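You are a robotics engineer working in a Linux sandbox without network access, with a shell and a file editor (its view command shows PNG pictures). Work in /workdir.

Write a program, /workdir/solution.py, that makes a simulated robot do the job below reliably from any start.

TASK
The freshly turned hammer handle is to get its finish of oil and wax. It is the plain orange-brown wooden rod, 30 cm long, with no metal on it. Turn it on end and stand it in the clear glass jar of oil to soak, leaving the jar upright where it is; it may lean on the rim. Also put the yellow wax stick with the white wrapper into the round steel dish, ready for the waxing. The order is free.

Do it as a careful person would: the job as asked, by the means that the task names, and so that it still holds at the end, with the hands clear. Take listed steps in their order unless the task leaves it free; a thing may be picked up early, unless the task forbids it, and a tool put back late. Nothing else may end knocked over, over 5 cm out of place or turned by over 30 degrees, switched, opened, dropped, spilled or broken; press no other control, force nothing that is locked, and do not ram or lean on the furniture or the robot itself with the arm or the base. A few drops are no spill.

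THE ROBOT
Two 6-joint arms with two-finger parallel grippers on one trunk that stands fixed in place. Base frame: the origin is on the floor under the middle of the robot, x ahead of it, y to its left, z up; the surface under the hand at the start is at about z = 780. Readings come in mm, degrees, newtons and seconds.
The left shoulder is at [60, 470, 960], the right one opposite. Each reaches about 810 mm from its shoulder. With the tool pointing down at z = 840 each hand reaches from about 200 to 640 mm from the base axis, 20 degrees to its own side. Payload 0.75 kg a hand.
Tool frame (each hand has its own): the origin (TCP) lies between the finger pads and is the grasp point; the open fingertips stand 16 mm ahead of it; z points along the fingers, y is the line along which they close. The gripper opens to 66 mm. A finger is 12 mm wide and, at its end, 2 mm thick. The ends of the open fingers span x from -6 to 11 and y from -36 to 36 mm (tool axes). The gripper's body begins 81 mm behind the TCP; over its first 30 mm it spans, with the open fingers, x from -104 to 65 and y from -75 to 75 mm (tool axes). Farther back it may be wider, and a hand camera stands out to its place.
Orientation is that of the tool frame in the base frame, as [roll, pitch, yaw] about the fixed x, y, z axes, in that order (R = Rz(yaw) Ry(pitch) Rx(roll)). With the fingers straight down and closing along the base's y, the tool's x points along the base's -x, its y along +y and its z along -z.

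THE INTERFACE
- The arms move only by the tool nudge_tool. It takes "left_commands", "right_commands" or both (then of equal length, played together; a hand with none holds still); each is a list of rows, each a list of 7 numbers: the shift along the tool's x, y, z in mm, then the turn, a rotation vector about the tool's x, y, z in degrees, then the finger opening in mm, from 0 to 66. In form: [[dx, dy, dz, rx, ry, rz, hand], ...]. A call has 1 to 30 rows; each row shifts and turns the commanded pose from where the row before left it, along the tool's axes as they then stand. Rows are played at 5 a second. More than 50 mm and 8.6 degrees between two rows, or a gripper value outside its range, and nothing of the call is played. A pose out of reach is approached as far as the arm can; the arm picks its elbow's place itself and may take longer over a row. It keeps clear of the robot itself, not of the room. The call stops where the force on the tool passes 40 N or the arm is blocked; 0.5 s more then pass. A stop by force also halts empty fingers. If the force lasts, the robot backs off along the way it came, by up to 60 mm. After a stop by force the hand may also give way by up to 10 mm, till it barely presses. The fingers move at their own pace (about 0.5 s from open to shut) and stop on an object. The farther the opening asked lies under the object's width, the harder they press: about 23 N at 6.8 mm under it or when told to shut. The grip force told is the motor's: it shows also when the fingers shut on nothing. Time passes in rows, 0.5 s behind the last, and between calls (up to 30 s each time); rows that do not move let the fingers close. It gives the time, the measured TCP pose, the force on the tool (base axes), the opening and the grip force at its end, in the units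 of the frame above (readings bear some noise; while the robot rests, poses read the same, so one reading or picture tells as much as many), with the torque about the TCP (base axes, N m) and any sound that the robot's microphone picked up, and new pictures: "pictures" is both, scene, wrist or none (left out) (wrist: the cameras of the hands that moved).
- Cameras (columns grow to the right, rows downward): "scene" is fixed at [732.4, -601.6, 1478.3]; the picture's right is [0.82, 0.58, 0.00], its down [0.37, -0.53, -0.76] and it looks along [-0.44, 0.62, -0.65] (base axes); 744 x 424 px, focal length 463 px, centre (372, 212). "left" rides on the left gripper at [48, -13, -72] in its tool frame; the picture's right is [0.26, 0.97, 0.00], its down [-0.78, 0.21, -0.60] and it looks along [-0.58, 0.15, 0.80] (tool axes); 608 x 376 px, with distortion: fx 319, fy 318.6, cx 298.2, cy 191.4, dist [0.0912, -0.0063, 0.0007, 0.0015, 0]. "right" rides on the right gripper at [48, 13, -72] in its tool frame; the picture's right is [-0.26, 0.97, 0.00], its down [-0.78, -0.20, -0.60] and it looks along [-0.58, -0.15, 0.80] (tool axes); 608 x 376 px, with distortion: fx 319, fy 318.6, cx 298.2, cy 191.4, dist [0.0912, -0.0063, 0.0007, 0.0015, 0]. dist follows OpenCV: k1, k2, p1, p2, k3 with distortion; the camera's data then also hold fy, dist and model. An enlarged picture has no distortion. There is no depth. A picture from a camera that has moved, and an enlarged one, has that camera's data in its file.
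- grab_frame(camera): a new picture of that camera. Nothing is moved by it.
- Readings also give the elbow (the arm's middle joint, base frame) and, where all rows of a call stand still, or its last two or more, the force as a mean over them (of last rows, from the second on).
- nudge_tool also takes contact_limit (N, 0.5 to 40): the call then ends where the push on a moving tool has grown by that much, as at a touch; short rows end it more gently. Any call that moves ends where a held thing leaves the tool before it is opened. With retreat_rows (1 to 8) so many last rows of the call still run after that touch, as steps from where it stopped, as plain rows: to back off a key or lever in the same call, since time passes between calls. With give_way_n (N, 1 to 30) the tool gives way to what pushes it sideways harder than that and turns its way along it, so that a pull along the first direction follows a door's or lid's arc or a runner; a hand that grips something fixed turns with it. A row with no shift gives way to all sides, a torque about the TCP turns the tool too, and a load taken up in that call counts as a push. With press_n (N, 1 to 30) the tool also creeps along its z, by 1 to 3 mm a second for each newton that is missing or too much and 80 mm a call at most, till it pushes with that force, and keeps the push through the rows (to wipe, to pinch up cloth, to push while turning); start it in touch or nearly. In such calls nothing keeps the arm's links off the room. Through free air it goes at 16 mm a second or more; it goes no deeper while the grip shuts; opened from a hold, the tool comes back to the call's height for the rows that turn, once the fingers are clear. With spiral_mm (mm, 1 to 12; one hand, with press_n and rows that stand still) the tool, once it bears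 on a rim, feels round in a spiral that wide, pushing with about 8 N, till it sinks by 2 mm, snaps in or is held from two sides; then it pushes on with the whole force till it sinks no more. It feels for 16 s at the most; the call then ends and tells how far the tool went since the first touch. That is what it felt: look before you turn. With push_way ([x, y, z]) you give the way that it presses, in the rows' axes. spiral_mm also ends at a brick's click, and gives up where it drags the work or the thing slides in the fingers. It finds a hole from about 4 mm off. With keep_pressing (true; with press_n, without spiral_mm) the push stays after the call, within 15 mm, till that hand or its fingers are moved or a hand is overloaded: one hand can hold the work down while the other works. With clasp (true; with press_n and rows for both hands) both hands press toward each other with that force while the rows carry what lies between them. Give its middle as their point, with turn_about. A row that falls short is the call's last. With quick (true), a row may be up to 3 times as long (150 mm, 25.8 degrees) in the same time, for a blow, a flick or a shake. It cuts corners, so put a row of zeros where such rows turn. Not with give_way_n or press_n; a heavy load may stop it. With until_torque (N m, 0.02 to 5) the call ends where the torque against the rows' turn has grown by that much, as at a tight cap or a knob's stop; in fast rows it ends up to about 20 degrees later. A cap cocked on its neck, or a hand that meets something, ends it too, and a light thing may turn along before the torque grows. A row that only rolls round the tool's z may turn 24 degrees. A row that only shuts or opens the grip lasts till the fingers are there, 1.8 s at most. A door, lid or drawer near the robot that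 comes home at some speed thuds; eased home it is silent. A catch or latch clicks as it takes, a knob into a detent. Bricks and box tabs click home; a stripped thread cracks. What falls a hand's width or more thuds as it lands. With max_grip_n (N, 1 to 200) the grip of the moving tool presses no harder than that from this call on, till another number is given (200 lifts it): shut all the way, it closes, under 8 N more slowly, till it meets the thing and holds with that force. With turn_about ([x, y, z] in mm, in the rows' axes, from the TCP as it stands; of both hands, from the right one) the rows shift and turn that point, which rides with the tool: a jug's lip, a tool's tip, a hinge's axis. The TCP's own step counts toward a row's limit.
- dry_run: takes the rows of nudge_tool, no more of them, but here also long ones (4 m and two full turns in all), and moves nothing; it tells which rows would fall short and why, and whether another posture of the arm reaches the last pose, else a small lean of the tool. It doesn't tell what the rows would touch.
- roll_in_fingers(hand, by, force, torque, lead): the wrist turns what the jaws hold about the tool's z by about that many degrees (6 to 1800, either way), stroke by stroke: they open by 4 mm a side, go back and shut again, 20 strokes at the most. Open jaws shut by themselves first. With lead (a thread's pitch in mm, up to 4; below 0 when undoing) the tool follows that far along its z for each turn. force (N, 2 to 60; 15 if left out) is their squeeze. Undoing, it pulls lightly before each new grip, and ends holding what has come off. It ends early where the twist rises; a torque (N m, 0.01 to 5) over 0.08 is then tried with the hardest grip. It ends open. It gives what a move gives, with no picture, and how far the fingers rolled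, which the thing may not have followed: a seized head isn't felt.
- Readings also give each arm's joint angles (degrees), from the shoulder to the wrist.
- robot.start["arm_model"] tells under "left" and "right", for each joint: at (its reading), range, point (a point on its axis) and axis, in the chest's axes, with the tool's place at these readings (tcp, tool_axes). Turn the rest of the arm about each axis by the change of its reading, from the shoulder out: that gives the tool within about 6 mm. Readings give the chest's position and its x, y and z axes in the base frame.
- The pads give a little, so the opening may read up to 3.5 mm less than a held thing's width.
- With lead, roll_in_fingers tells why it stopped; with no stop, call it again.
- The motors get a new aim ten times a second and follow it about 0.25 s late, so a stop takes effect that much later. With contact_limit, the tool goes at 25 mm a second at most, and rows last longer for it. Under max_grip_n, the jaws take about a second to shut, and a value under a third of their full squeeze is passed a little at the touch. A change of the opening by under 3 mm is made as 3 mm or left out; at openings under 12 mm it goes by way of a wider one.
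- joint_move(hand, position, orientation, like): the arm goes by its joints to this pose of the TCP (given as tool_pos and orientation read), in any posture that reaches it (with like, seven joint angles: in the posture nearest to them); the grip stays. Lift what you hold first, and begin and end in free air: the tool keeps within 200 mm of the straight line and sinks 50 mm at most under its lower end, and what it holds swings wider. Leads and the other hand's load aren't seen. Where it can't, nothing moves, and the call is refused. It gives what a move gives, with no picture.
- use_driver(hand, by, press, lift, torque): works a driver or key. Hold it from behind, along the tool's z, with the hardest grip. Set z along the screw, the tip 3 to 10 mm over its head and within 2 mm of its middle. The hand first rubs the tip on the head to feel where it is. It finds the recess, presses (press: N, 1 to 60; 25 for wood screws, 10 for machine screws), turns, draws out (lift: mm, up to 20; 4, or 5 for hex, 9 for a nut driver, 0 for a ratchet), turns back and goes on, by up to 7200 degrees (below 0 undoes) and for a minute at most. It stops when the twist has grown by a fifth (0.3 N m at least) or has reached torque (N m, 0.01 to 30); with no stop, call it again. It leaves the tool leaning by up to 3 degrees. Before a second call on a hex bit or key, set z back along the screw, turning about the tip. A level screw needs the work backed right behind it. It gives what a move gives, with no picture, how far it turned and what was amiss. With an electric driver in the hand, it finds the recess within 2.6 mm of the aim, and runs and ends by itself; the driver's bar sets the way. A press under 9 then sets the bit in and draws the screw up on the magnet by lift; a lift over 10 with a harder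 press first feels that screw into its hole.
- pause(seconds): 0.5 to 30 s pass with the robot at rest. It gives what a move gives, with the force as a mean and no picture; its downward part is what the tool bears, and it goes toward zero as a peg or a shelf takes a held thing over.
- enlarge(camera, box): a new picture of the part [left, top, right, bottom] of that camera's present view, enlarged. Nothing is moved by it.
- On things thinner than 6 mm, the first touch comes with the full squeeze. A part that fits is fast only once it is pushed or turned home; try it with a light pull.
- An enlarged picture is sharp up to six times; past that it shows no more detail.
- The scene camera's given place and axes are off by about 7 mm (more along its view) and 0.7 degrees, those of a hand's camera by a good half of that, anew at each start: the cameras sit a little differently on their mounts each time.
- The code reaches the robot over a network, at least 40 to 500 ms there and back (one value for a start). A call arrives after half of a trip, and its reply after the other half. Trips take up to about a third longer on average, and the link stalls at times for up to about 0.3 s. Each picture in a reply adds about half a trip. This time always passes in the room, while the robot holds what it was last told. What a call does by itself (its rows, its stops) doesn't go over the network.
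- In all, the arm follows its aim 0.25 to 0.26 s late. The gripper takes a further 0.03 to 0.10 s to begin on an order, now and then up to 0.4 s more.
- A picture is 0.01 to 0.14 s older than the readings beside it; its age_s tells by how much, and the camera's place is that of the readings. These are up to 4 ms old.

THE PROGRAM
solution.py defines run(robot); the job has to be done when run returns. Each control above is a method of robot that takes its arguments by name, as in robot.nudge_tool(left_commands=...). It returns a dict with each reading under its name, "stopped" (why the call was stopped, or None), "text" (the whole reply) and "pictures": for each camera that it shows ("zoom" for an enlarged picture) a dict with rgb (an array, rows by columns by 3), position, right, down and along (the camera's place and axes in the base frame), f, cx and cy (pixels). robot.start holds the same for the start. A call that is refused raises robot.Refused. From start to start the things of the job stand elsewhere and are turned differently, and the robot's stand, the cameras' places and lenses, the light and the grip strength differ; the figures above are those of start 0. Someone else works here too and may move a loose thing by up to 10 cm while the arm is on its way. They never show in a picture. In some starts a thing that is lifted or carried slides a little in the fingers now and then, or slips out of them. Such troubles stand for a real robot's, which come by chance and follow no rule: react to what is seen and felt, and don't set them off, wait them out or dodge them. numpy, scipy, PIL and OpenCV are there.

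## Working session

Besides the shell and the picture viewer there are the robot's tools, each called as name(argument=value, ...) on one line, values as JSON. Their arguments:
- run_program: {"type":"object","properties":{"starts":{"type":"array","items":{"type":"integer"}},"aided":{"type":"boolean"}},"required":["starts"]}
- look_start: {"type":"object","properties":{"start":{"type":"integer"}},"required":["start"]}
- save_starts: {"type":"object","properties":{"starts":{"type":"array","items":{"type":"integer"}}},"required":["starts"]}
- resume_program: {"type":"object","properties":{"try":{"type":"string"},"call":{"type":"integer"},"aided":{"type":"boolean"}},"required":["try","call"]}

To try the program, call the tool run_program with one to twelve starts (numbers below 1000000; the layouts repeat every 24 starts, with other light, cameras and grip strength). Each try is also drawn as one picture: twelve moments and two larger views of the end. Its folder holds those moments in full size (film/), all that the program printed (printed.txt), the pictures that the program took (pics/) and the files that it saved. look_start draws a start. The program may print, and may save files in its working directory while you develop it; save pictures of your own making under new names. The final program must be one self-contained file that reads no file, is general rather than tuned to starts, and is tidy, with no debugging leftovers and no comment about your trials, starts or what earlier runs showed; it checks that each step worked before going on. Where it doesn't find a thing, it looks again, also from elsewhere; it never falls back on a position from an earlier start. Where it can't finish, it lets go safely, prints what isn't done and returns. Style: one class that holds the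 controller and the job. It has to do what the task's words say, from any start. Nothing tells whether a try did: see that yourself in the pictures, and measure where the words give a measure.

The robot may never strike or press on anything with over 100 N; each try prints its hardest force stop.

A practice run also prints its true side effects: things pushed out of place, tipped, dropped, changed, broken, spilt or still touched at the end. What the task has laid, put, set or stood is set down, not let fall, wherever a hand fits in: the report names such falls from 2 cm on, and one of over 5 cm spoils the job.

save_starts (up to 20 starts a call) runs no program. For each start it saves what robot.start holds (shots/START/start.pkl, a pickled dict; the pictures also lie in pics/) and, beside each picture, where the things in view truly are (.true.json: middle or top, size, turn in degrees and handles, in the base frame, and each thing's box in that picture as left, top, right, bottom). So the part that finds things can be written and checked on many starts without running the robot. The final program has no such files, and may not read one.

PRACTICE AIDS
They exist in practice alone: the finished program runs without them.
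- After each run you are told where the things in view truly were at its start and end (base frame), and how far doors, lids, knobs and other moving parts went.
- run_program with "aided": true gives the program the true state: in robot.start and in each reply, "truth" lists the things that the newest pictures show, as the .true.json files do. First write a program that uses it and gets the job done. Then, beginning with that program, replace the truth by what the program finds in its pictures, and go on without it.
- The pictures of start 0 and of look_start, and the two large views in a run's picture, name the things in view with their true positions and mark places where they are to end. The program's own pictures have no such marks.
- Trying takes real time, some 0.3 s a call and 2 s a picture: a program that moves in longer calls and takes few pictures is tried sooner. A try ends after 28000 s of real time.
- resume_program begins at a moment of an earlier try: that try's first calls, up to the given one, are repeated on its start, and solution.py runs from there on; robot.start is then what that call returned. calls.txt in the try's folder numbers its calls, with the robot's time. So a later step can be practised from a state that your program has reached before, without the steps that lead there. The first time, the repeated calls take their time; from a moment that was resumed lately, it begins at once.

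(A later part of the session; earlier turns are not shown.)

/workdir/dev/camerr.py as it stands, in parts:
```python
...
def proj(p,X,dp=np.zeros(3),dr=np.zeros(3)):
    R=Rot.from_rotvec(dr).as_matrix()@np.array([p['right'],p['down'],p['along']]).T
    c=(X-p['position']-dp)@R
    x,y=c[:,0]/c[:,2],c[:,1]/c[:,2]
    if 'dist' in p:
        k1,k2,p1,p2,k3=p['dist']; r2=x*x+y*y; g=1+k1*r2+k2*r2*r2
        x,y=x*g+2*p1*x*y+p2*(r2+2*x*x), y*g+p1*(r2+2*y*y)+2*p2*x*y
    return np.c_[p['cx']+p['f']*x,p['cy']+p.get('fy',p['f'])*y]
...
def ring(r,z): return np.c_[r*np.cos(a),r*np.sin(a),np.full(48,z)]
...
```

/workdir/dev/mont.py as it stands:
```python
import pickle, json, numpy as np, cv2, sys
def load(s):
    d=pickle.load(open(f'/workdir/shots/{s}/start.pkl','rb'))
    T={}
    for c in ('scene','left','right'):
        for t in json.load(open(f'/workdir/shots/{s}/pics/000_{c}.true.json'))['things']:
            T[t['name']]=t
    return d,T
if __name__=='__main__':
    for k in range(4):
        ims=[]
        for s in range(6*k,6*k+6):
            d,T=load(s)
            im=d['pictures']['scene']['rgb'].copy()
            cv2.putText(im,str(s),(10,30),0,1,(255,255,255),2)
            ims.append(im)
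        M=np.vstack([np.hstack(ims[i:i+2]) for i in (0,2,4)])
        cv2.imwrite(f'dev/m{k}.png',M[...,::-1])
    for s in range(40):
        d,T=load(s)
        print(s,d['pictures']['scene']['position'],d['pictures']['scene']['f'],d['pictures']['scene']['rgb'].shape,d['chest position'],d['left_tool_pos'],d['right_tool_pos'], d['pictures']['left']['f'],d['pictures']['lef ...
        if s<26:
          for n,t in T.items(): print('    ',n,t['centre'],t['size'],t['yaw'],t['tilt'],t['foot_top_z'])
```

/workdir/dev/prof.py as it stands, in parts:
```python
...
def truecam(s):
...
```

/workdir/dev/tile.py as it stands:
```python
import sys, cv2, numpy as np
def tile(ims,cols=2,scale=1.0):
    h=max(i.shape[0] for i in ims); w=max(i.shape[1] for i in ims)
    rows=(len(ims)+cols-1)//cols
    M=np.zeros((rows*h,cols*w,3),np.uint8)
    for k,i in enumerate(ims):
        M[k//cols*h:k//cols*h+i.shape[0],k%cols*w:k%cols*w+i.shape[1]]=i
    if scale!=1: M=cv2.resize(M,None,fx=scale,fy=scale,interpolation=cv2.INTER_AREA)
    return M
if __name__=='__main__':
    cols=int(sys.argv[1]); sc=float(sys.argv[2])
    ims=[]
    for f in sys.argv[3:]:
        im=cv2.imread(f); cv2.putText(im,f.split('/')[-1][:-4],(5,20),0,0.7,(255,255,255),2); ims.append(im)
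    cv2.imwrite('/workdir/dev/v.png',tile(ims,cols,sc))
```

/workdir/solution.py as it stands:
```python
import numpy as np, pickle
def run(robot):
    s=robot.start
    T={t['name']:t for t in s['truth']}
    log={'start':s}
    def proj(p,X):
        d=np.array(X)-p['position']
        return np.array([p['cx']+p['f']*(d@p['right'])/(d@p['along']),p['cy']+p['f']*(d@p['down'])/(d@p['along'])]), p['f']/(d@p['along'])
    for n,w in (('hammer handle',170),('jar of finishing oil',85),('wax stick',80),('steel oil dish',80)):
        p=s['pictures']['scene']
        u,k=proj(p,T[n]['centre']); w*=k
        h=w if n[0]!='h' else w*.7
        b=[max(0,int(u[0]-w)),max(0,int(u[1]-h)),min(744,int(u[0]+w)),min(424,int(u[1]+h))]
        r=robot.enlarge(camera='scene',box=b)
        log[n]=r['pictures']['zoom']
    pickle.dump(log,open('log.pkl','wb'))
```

View /workdir/dev/v.png

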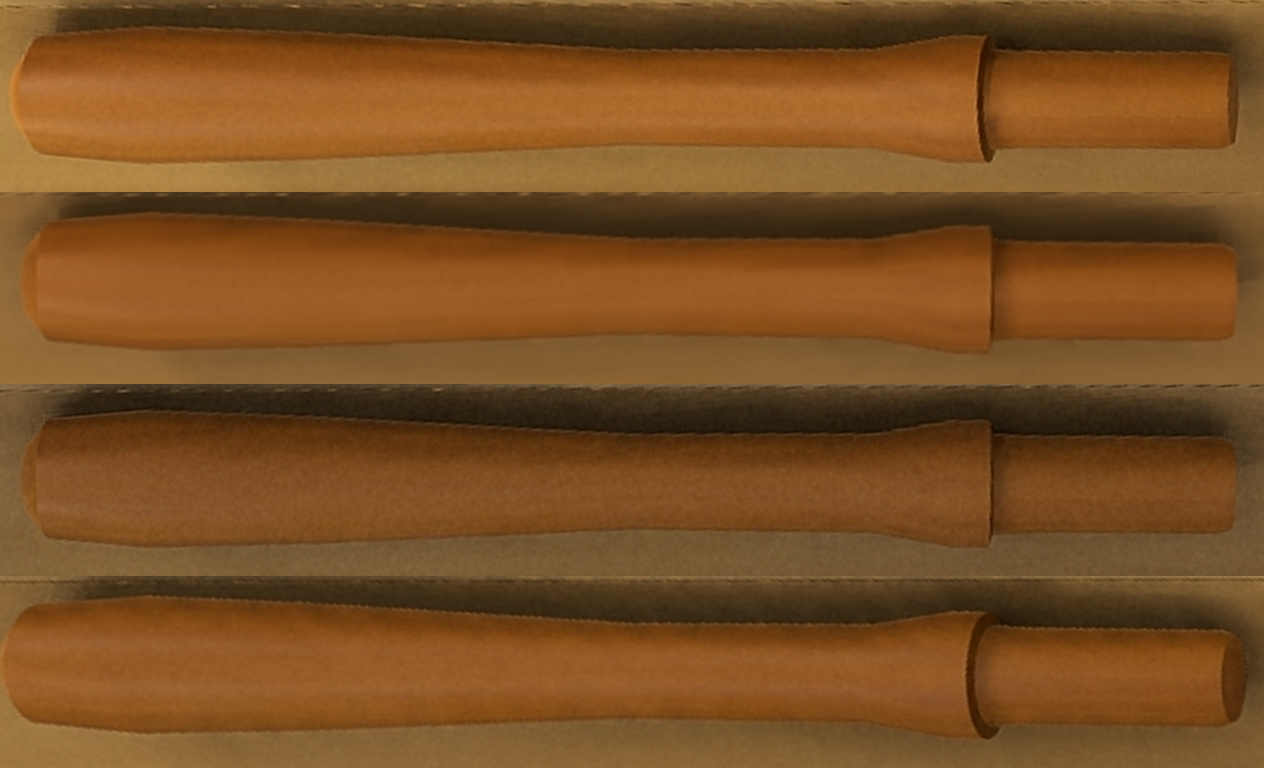

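```bash
cd /workdir; cat > dev/col.py <<'E'
from prof import *
np.set_printoptions(precision=2,suppress=True,linewidth=200)
rows=[]
for s in range(40):
    dp,dr,T=truecam(s); d,_=load(s); p=d['pictures']['scene']
    L=np.log(p['rgb'].astype(np.float32)+6)
    def smp(X):
        u=np.round(proj(p,np.array(X,float),dp,dr)-.5).astype(int); ok=(u[:,0]>=0)&(u[:,0]<744)&(u[:,1]>=0)&(u[:,1]<424); u=u[ok]
        l=L[u[:,1],u[:,0]]; return np.c_[l[:,0]-l[:,1],l[:,1]-l[:,2],l[:,1]]
    tb=smp([[x,y,780] for x in range(280,640,10) for y in range(-400,150,10)]); t0=np.median(tb,0)
    h=smp([np.array(T['hammer handle']['centre'])+[0,t,0] for t in range(-130,130,5)])
    w=T['wax stick']; a=np.array([np.cos(np.radians(w['yaw'])),np.sin(np.radians(w['yaw'])),0]); c=np.array(w['centre'])+[0,0,11]
    w1=smp([c+a*t for t in range(12,42,3)]); w2=smp([c-a*t for t in range(12,42,3)])
    di=smp(np.vstack([ring(20,23),ring(40,23)])+T['steel oil dish']['centre'])
    j=smp(np.vstack([ring(10,-10),ring(22,-10)])+T['jar of finishing oil']['centre'])
    r=np.array([t0]+[np.median(x,0)-t0 for x in (h,w1,w2,di,j)]+[np.percentile(tb,80,0)-t0,np.percentile(tb,20,0)-t0]); rows.append(r)
rows=np.array(rows)
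for i,n in enumerate(['table','handle','wax+','wax-','dish','oil','t80','t20']): print(n,'mean',rows[:,i].mean(0),'min',rows[:,i].min(0),'max',rows[:,i].max(0))
ims=[]
for s in (7,29,16):
    dp,dr,T=truecam(s); L=pickle.load(open(f'/workdir/runs/004_start{s}/log.pkl','rb'))
    for n,rings in (('jar of finishing oil',[(37,780),(37,875),(35,890),(34,835)]),('steel oil dish',[(44,780),(54,826),(40,783)])):
        p=L[n]; im=p['rgb'][...,::-1].copy(); c=np.array(T[n]['centre'])*[1,1,0]
        for r,z in rings:
            for u in proj(p,ring(r,z)+c,dp,dr): cv2.circle(im,(int(u[0]),int(u[1])),1,(255,255,0),-1)
        ims.append(im[:,130:614])
cv2.imwrite('v.png',tile(ims,3))
E
cd dev; python3 col.py
```

```text
table mean [0.25 0.52 5.02] min [0.18 0.44 4.86] max [0.3  0.6  5.24]
handle mean [ 0.21  0.3  -0.16] min [ 0.19  0.2  -0.25] max [ 0.23  0.41 -0.1 ]
wax+ mean [0.08 0.29 0.09] min [-0.02 -0.04 -0.21] max [0.13 0.63 0.21]
wax- mean [-0.2  -0.35  0.43] min [-0.26 -0.46  0.33] max [-0.18 -0.31  0.49]
dish mean [-0.19 -0.39 -0.23] min [-0.21 -0.41 -0.51] max [-0.18 -0.34 -0.07]
oil mean [ 0.15  0.37 -0.85] min [-0.22 -0.42 -1.03] max [0.25 0.74 0.2 ]
t80 mean [0.02 0.05 0.09] min [0.02 0.04 0.07] max [0.03 0.07 0.13]
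t20 mean [-0.02 -0.04 -0.17] min [-0.03 -0.05 -0.26] max [-0.01 -0.03 -0.12]
```

View /workdir/dev/v.png

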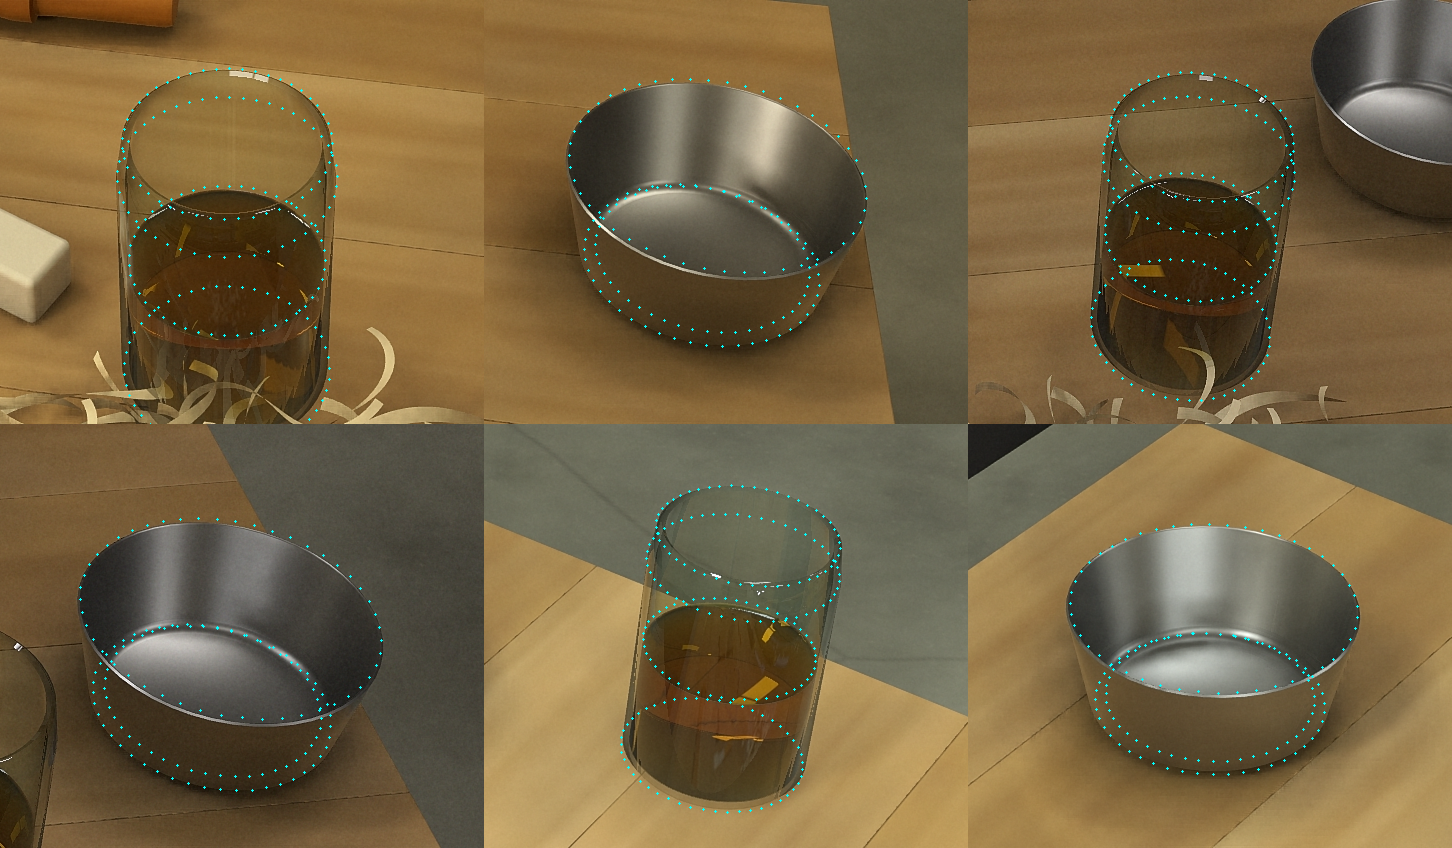

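```bash
cd /workdir; cat > dev/kin.py <<'E'
import numpy as np
from scipy.spatial.transform import Rotation
SIDE={'left':1.0,'right':-1.0}
UPPER,FORE,TOOL,BEND=305.9,300.0,199.8,11.31
def pose(p=(0,0,0),R=None):
    p=np.asarray(p,float); R=np.eye(3) if R is None else R
    T=np.zeros(np.broadcast_shapes(p.shape[:-1],R.shape[:-2])+(4,4)); T[...,:3,:3]=R; T[...,:3,3]=p; T[...,3,3]=1
    return T
def turn(axes,*angles):
    a=np.stack(np.broadcast_arrays(*angles),-1).astype(float)
    return Rotation.from_euler(axes,a.reshape(-1,len(axes)),degrees=True).as_matrix().reshape(a.shape[:-1]+(3,3))
def shoulder(hand): return np.array([60,470*SIDE[hand],960.])
def fk(hand,q):
    q=np.asarray(q,float); s=-SIDE[hand]
    elbow=shoulder(hand)+UPPER*turn('ZY',s*q[...,0],q[...,1]+BEND)[...,2]
    F=turn('ZY',s*q[...,0],q[...,1]+q[...,2]); wrist=elbow+FORE*F[...,2]
    R=F@turn('ZYZ',s*q[...,3],q[...,4],s*q[...,5])
    return pose(wrist+TOOL*R[...,2],R),elbow,wrist
def ik(hand,T,flip=1):
    s=-SIDE[hand]; R=T[...,:3,:3]; w=T[...,:3,3]-TOOL*R[...,2]-shoulder(hand)
    d=np.linalg.norm(w,axis=-1); az=np.degrees(np.arctan2(w[...,1],w[...,0])); lean=np.degrees(np.arccos(w[...,2]/d))
    a=np.degrees(np.arccos(np.clip((UPPER**2+d*d-FORE**2)/(2*UPPER*d),-1,1)))
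    b=np.degrees(np.arccos(np.clip((FORE**2+d*d-UPPER**2)/(2*FORE*d),-1,1)))
    W=np.swapaxes(turn('ZY',az,lean+b),-1,-2)@R
    q5=np.degrees(np.arctan2(flip*W[...,1,2],flip*W[...,0,2])); q6=flip*np.degrees(np.arccos(np.clip(W[...,2,2],-1,1)))
    q7=np.degrees(np.arctan2(flip*W[...,2,1],-flip*W[...,2,0]))
    return np.stack([s*az,lean-a-BEND,a+b+BEND,s*q5,q6,s*q7],-1),d
def read(r,hand): return pose(r[hand+'_tool_pos'],Rotation.from_euler('xyz',r[hand+'_orientation'],degrees=True).as_matrix())
def joints(r,hand): return np.delete(np.array(r[hand+'_joint angles'],float),2)
E
cat > dev/t.py <<'E'
from mont import *
from kin import *
np.set_printoptions(precision=2,suppress=True,linewidth=200)
for s in (0,5,15,37):
    d,T=load(s)
    for h in SIDE:
        q=joints(d,h); F,e,w=fk(h,q); X=read(d,h)
        print(h,F[:3,3]-X[:3,3],np.degrees(Rotation.from_matrix(F[:3,:3].T@X[:3,:3]).as_rotvec()),e-d[h+'_elbow'],ik(h,X)[0]-q)
        p=d['pictures'][h]; C=pose(p['position'],np.array([p['right'],p['down'],p['along']]).T); M=np.linalg.inv(X)@C; print('   ',M[:3].ravel())
ims=[]
for h in SIDE:
    m=np.mean([(load(s)[0]['pictures'][h]['rgb'].astype(float).max(2)<85) for s in range(40)],0)
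    ims.append((m*255).astype(np.uint8))
cv2.imwrite('v.png',np.hstack(ims))
E
cd dev; python3 t.py
cd ..; cat dev/kin.py > solution.py; cat >> solution.py <<'E'
import pickle
def run(robot):
    s=robot.start; last=[s]; log=[]
    T={t['name'][:3]:t for t in s['truth']}
    def jm(h,X,flip=1):
        q,d=ik(h,X,flip)
        try: r=robot.joint_move(hand=h,position=X[:3,3].tolist(),orientation=Rotation.from_matrix(X[:3,:3]).as_euler('xyz',degrees=True).tolist(),like=np.insert(q,2,0).tolist())
        except robot.Refused as e:
            print('refused',e); return False
        Y=read(r,h); print(h,r['clock'],'d',round(float(d)),'q',np.round(q),'got',np.round(joints(r,h)),'err',np.round(Y[:3,3]-X[:3,3],1),np.round(np.degrees(Rotation.from_matrix(Y[:3,:3]@X[:3,:3].T).as_rotvec()),1),r['stopped'])
        last[0]=r; return True
    def snap(h,tag):
        r=robot.nudge_tool(**{h+'_commands':[[0,0,0,0,0,0,66]]*2},pictures='wrist'); log.append((tag,h,r))
    def zoomhand(h):
        p=s['pictures']['scene']; X=read(last[0],h); d=X[:3,3]-X[:3,2]*70-p['position']; k=p['f']/(d@p['along'])
        u=np.array([p['cx']+k*(d@p['right']),p['cy']+k*(d@p['down'])]); w=130*k
        r=robot.enlarge(camera='scene',box=[max(0,int(u[0]-w)),max(0,int(u[1]-w)),min(744,int(u[0]+w)),min(424,int(u[1]+w))]); r=dict(last[0],pictures=r['pictures']); log.append(('body',h,r))
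    H=np.array(T['ham']['centre']); J=np.array(T['jar']['centre']); D=np.array(T['ste']['centre']); W=np.array(T['wax']['centre'])
    home={h:read(s,h) for h in SIDE}
    jm('left',pose([250,300,1100],turn('ZY',-40,180)))
    for yaw,pit,p in ((0,180,H+[-60,0,160]),(90,180,H+[0,-60,120]),(-90,180,H+[0,60,120]),(45,150,W+[-100,-100,130]),(45,120,J+[-170,-170,150]),(10,110,J+[-230,-60,130])):
        if jm('right',pose(p,turn('ZY',yaw,pit))):
            snap('right','v'); zoomhand('right')
    jm('right',pose([250,-300,1100],turn('ZY',40,180)))
    for yaw,pit,p in ((-45,180,D+[-40,40,150]),(-45,120,J+[-170,170,150]),(-60,150,W+[-100,150,200])):
        if jm('left',pose(p,turn('ZY',yaw,pit))): snap('left','v')
    pickle.dump(log,open('log.pkl','wb'))
E
```

```text
left [-0.3  -0.23 -0.43] [-0.01 -0.1  -0.1 ] [ 0.38 -0.22  0.21] [-0.01 -0.03 -0.04 -0.09  0.02  0.08]
    [  0.26  -0.78  -0.58  47.45   0.97   0.21   0.15 -13.01   0.    -0.6    0.8  -71.62]
right [ 0.16  0.54 -0.46] [-0.07 -0.02  0.08] [-0.2   0.74  0.06] [-0.03 -0.15  0.11  0.02 -0.03  0.06]
    [ -0.25  -0.78  -0.58  49.25   0.97  -0.2   -0.15  12.27   0.    -0.6    0.8  -72.44]
left [ 0.38 -0.02 -0.22] [ 0.1  -0.05  0.  ] [-0.17  0.17 -0.06] [ 0.04 -0.12  0.12  0.01 -0.12  0.04]
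    [  0.26  -0.78  -0.58  49.05   0.97   0.2    0.15 -12.26  -0.    -0.6    0.8  -71.75]
right [0.28 0.51 0.2 ] [0.07 0.05 0.1 ] [ 0.26  0.78 -0.18] [-0.01 -0.07  0.15  0.01  0.01  0.09]
    [ -0.26  -0.78  -0.58  47.55   0.97  -0.2   -0.15  13.15   0.    -0.6    0.8  -72.37]
left [ 0.47 -0.33 -0.02] [ 0.   -0.03 -0.11] [ 0.28  0.39 -0.02] [ 0.02 -0.13  0.15 -0.02 -0.05  0.12]
    [  0.25  -0.78  -0.58  47.13   0.97   0.2    0.15 -12.43  -0.    -0.6    0.8  -71.56]
right [0.24 0.12 0.23] [-0.    0.02 -0.  ] [0.48 0.08 0.17] [ 0.01 -0.07  0.16  0.02 -0.09  0.01]
    [ -0.26  -0.78  -0.58  48.68   0.97  -0.21  -0.15  11.8    0.    -0.6    0.8  -72.61]
left [ 0.05 -0.21 -0.11] [-0.  -0.1  0. ] [-0.05 -0.02 -0.48] [ 0.03 -0.08  0.1  -0.09 -0.06  0.01]
    [  0.26  -0.78  -0.58  48.25   0.97   0.21   0.15 -14.01  -0.    -0.6    0.8  -71.62]
right [0.43 0.27 0.17] [ 0.03  0.   -0.  ] [0.8  0.02 0.28] [ 0.01 -0.09  0.14 -0.02 -0.03  0.01]
    [ -0.26  -0.78  -0.58  48.94   0.97  -0.21  -0.15  13.48  -0.    -0.6    0.8  -72.59]
```

run_program(starts=[7,3,12], aided=true)

```text
start 7: the program ran to its end; ended at 44 s after 26 calls; force stops 0; side effects: none; picture: runs/005_start7/film.png
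truly, at the start (base frame, mm): hammer handle middle [393.0, -220.0, 796.0], turned 0.0 degrees; jar of finishing oil middle [568.0, -20.0, 835.0], turned 154.0 degrees; wax stick middle [531.0, -134.0, 791.0], turned -112.0 degrees; steel oil dish middle [408.0, 165.0, 803.0], turned 173.0 degrees; centre punch middle [517.0, -278.0, 786.0], turned -86.0 degrees; caliper leg middle [596.0, -261.0, 784.0], turned to 0.0 degrees (shut 0.0, open 45.0)
truly, at the end (base frame, mm): hammer handle middle [393.0, -220.0, 796.0], turned 0.0 degrees; jar of finishing oil middle [568.0, -20.0, 835.0], turned 154.0 degrees; wax stick middle [531.0, -134.0, 791.0], turned -112.0 degrees; steel oil dish middle [408.0, 165.0, 803.0], turned 173.0 degrees; centre punch middle [517.0, -278.0, 786.0], turned -86.0 degrees; left bench drawer middle [438.0, -128.0, 651.0], slid to 0.0 (shut 0.0, open 340.0); caliper leg middle [596.0, -261.0, 784.0], turned to 0.0 degrees (shut 0.0, open 45.0); outside calipers middle [645.0, -286.0, 781.0], turned -90.0 degrees; coarse sanding block middle [530.0, -490.0, 795.0], turned -94.0 degrees
truly, parts that move: caliper leg turns from 0 (shut) to 45 (open) degrees: 0 at the start, 0 to 0 on the way, 0 at the end; left bench drawer slides from 0 (shut) to 340 (open) mm: 0 at the start, 0 to 0 on the way, 0 at the end
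left 1.7 d 425 q [ 42. -19. 102.  -0.  97.   2.] got [ 42. -18. 102.   0.  97.   2.] err [ 1.3 -2.8 -4.9] [0.8 0.8 0.1] None
right 3.1 d 419 q [ 42.   5. 104.  -0.  71.  42.] got [ 43.   7. 104.  -0.  71.  42.] err [-0.7  0.7 -8.1] [-1.1  1.   0.2] None
right 6.7 d 414 q [ 30.  10. 105.   0.  65. -60.] got [ 30.  10. 105.  -0.  65. -60.] err [-1.2  0.4 -0.8] [-0.1  0.1 -0.2] None
right 11.5 d 481 q [ 43.  23.  86.  -0.  71. 133.] got [ 43.  23.  87.   0.  71. 132.] err [-1.4 -3.7 -5.8] [-0.4  0.5  0.3] None
right 15.9 d 368 q [ 29.   5. 116.  16.  30. -28.] got [ 29.   8. 116.  16.  30. -28.] err [ -2.8  -0.6 -15.7] [-1.1  2.1 -0. ] None
right 20.4 d 295 q [  36.   -6.  133.  130.   10. -135.] got [  36.   -4.  133.  130.   10. -135.] err [  1.1  -0.1 -13.4] [-1.   1.2  0.2] None
right 27.0 d 377 q [ 75.  17. 114. -90.  59. 127.] got [ 75.  17. 114. -89.  58. 126.] err [ 0.9 -0.5 -2.2] [-0.1  0.7 -0.1] None
right 31.1 d 425 q [ 42. -19. 102.  -0.  97.   2.] got [ 42. -18. 103.  -0.  97.   2.] err [  1.3   1.6 -10.2] [-1.4  1.4  0.1] None
left 32.6 d 450 q [41. 12. 95. -0. 73. -4.] got [41. 12. 96.  0. 73. -4.] err [-4.6  2.7 -4.5] [0.9 1.1 0.2] None
left 37.8 d 318 q [  43.   -2.  128.  160.    6. -162.] got [  42.    0.  128.  162.    6. -163.] err [  1.7   0.3 -14.1] [1.3 1.3 0.2] None
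left 42.8 d 529 q [ 49.  27.  70.   7.  54. -14.] got [ 49.  28.  71.   7.  54. -14.] err [-0.6  3.  -9.3] [0.6 0.8 0. ] None

start 3: the program ran to its end; ended at 40 s after 26 calls; force stops 0; side effects: none; picture: runs/005_start3/film.png
truly, at the start (base frame, mm): hammer handle middle [393.0, -170.0, 796.0], turned 0.0 degrees; jar of finishing oil middle [577.0, 80.0, 835.0], turned -138.0 degrees; wax stick middle [584.0, -53.0, 791.0], turned 49.0 degrees; steel oil dish middle [330.0, 113.0, 803.0], turned -9.0 degrees; centre punch middle [517.0, -228.0, 786.0], turned -86.0 degrees; caliper leg middle [596.0, -211.0, 784.0], turned to 0.0 degrees (shut 0.0, open 45.0)
truly, at the end (base frame, mm): hammer handle middle [393.0, -170.0, 796.0], turned 0.0 degrees; jar of finishing oil middle [577.0, 80.0, 835.0], turned -138.0 degrees; wax stick middle [584.0, -53.0, 791.0], turned 49.0 degrees; steel oil dish middle [330.0, 113.0, 803.0], turned -9.0 degrees; centre punch middle [517.0, -228.0, 786.0], turned -86.0 degrees; left bench drawer middle [438.0, -78.0, 651.0], slid to 0.0 (shut 0.0, open 340.0); caliper leg middle [596.0, -211.0, 784.0], turned to 0.0 degrees (shut 0.0, open 45.0); outside calipers middle [645.0, -236.0, 781.0], turned -90.0 degrees; coarse sanding block middle [530.0, -440.0, 795.0], turned -94.0 degrees
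truly, parts that move: caliper leg turns from 0 (shut) to 45 (open) degrees: 0 at the start, 0 to 0 on the way, 0 at the end; left bench drawer slides from 0 (shut) to 340 (open) mm: 0 at the start, 0 to 0 on the way, 0 at the end
left 1.6 d 425 q [ 42. -19. 102.  -0.  97.   2.] got [ 42. -18. 102.   0.  97.   2.] err [ 2.  -2.6 -5.9] [1.  1.  0.3] None
right 3.1 d 450 q [48. 11. 95. -0. 73. 48.] got [48. 14. 95.  0. 74. 48.] err [ -0.8   0.5 -14.5] [-1.7  1.5 -0.1] None
right 6.9 d 439 q [ 36.  15.  98.   0.  67. -54.] got [ 36.  15.  98.   0.  67. -54.] err [-0.4  0.1 -1.4] [-0.1  0.1 -0. ] None
right 11.8 d 515 q [ 47.  30.  75.  -0.  75. 137.] got [ 47.  30.  76.   0.  75. 137.] err [-1.7 -3.6 -7.1] [-0.6  0.7  0.2] None
right 16.3 d 451 q [ 35.  20.  95.   9.  36. -16.] got [ 35.  23.  95.   9.  36. -16.] err [ -2.4  -0.7 -22.4] [-1.4  2.3 -0.2] None
right 21.6 d 364 q [  49.    6.  117. -137.    5.  140.] got [  49.    8.  117. -136.    5.  138.] err [  1.5  -0.5 -18.4] [-1.4  1.4 -0.3] None
right 25.2 d 474 q [ 77.  32.  88. -82.  61. 114.] got [ 77.  32.  89. -82.  61. 114.] err [ 0.  -3.1 -8.4] [-1.   0.5  0.2] None
right 29.3 d 425 q [ 42. -19. 102.  -0.  97.   2.] got [ 42. -18. 102.  -0.  97.   2.] err [ 3.4  2.7 -5.9] [-0.7  0.7 -0.2] None
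left 30.8 d 437 q [54.  9. 99. -0. 72.  9.] got [ 54.   9. 100.   0.  72.   9.] err [-2.7  4.8 -3.7] [ 1.1  0.8 -0. ] None
left 35.0 d 275 q [  23.  -10.  137.  105.   19. -117.] got [  24.   -8.  137.  104.   20. -117.] err [ -0.3  -2.2 -11.5] [ 0.7  1.5 -0.6] None
left 39.0 d 513 q [ 37.  24.  75.  14.  54. -28.] got [ 37.  24.  77.  14.  53. -28.] err [-2.2  3.  -8.1] [ 0.5  0.8 -0. ] None

start 12: the program ran to its end; ended at 46 s after 26 calls; force stops 0; side effects: none; picture: runs/005_start12/film.png
truly, at the start (base frame, mm): hammer handle middle [393.0, -170.0, 796.0], turned 0.0 degrees; jar of finishing oil middle [513.0, 13.0, 835.0], turned 100.0 degrees; wax stick middle [640.0, -104.0, 791.0], turned 7.0 degrees; steel oil dish middle [382.0, 209.0, 803.0], turned -28.0 degrees; centre punch middle [517.0, -228.0, 786.0], turned -86.0 degrees
truly, at the end (base frame, mm): hammer handle middle [393.0, -170.0, 796.0], turned 0.0 degrees; jar of finishing oil middle [513.0, 13.0, 835.0], turned 100.0 degrees; wax stick middle [640.0, -104.0, 791.0], turned 7.0 degrees; steel oil dish middle [382.0, 209.0, 803.0], turned -28.0 degrees; caliper leg middle [596.0, -212.0, 784.0], turned to 0.0 degrees (shut 0.0, open 45.0); centre punch middle [517.0, -228.0, 786.0], turned -86.0 degrees; outside calipers middle [645.0, -236.0, 781.0], turned -90.0 degrees; left bench drawer middle [438.0, -78.0, 651.0], slid to 0.0 (shut 0.0, open 340.0); coarse sanding block middle [530.0, -440.0, 795.0], turned -94.0 degrees; roughing gouge middle [876.0, -130.0, 799.0], turned 91.0 degrees; tool rest lock lever middle [984.0, 0.0, 981.0], turned to 0.0 degrees (shut 0.0, open 90.0)
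truly, parts that move: caliper leg turns from 0 (shut) to 45 (open) degrees: 0 at the start, 0 to 0 on the way, 0 at the end; tool rest lock lever turns from 0 (shut) to 90 (open) degrees: 0 at the start, 0 to 0 on the way, 0 at the end; left bench drawer slides from 0 (shut) to 340 (open) mm: 0 at the start, 0 to 0 on the way, 0 at the end
left 1.6 d 425 q [ 42. -19. 102.  -0.  97.   2.] got [ 42. -18. 102.   0.  97.   2.] err [ 2.  -3.1 -5.9] [ 1.2  1.2 -0.1] None
right 3.1 d 450 q [48. 11. 95. -0. 73. 48.] got [48. 14. 95.  0. 74. 48.] err [ -1.2   0.3 -14.5] [-1.8  1.7 -0.1] None
right 7.0 d 439 q [ 36.  15.  98.   0.  67. -54.] got [ 36.  15.  98.   0.  67. -54.] err [-1.3  0.  -2.5] [-0.3  0.5 -0.1] None
right 12.2 d 515 q [ 47.  30.  75.  -0.  75. 137.] got [ 47.  30.  76.   0.  75. 137.] err [-0.8 -2.5 -5.6] [-0.5  0.5 -0. ] None
right 17.0 d 473 q [ 26.  24.  89.  15.  40. -29.] got [ 26.  27.  88.  15.  40. -28.] err [ -3.4  -0.4 -25.1] [-1.3  2.7  0. ] None
right 22.8 d 279 q [  50.   -9.  137. -149.    8.  151.] got [  50.   -8.  136. -148.    8.  150.] err [  1.9   0.2 -12. ] [-1.2  0.9 -0.3] None
right 26.8 d 399 q [ 84.  20. 109. -83.  66. 125.] got [ 84.  20. 110. -83.  65. 125.] err [ 0.4 -2.7 -5.3] [-0.5  0.3 -0. ] None
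right 31.1 d 425 q [ 42. -19. 102.  -0.  97.   2.] got [ 42. -18. 103.  -0.  97.   2.] err [ 1.7  1.4 -9.8] [-1.2  1.2 -0.2] None
left 32.6 d 407 q [ 38.   3. 107.   0.  70.  -7.] got [ 38.   3. 107.   0.  70.  -7.] err [-1.  -0.6  1. ] [ 0.2  0.2 -0.1] None
left 38.2 d 262 q [  46.  -13.  140. -175.    7.  175.] got [  46.  -11.  140. -174.    7.  168.] err [  1.7  -0.1 -10.7] [ 4.5 -2.4 -2.7] None
left 44.2 d 583 q [ 38.  43.  43.  12.  67. -24.] got [ 38.  43.  43.  12.  67. -24.] err [-1.7  0.4 -9.4] [0.8 0.9 0. ] None
```

View /workdir/dev/v.png

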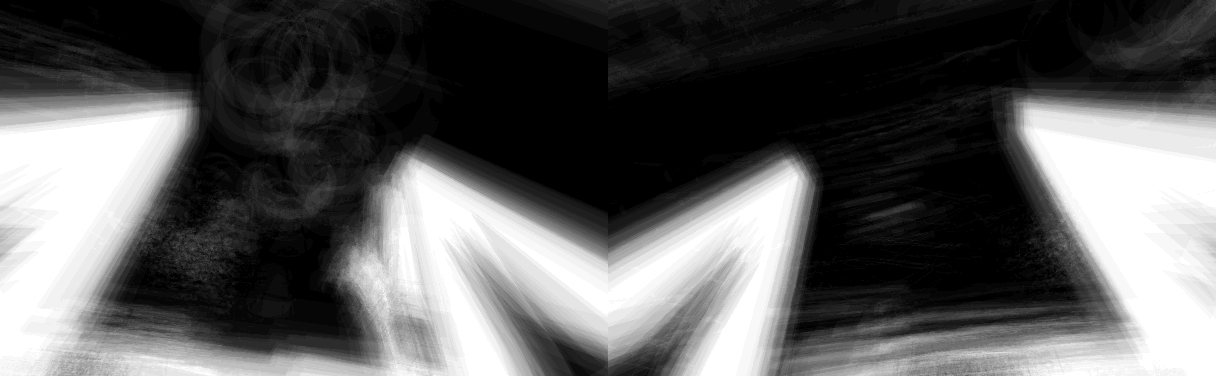

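```bash
cd /workdir; cat > dev/t.py <<'E'
from prof import *
from kin import *
ims=[]
for s,ks in ((7,(0,1,2)),(12,(1,)),(3,(0,3))):
    dp,dr,T=truecam(s)
    L=[l for l in pickle.load(open(f'/workdir/runs/005_start{s}/log.pkl','rb')) if l[0]=='body']
    for k in ks:
        _,h,r=L[k]; p=r['pictures']['zoom']; im=(255*(p['rgb'][...,::-1]/255.)**.55).astype(np.uint8).copy(); X=read(r,h)
        def line(a,b,c):
            u=proj(p,np.array([a,b],float)@X[:3,:3].T+X[:3,3],dp,dr).astype(int); cv2.line(im,tuple(u[0]),tuple(u[1]),c,1,16)
        for z in (-81,-111):
            q=[(-104,-75,z),(65,-75,z),(65,75,z),(-104,75,z)]
            for i in range(4): line(q[i],q[i-1],(0,255,255) if z==-81 else (0,160,160))
        line((0,-33,16),(0,33,16),(0,255,0)); line((0,0,0),(30,0,0),(0,0,255)); line((0,0,0),(0,0,-200),(255,0,0))
        ims.append(im[:,122:622])
cv2.imwrite('v.png',tile(ims,3))
E
cd dev; python3 t.py; cp v.png v2.png; cd ..; python3 dev/tile.py 3 0.8 $(ls runs/005_start7/pics/*_right.png runs/005_start7/pics/*_left.png | grep -v 000_)
```

```text
(no output)
```

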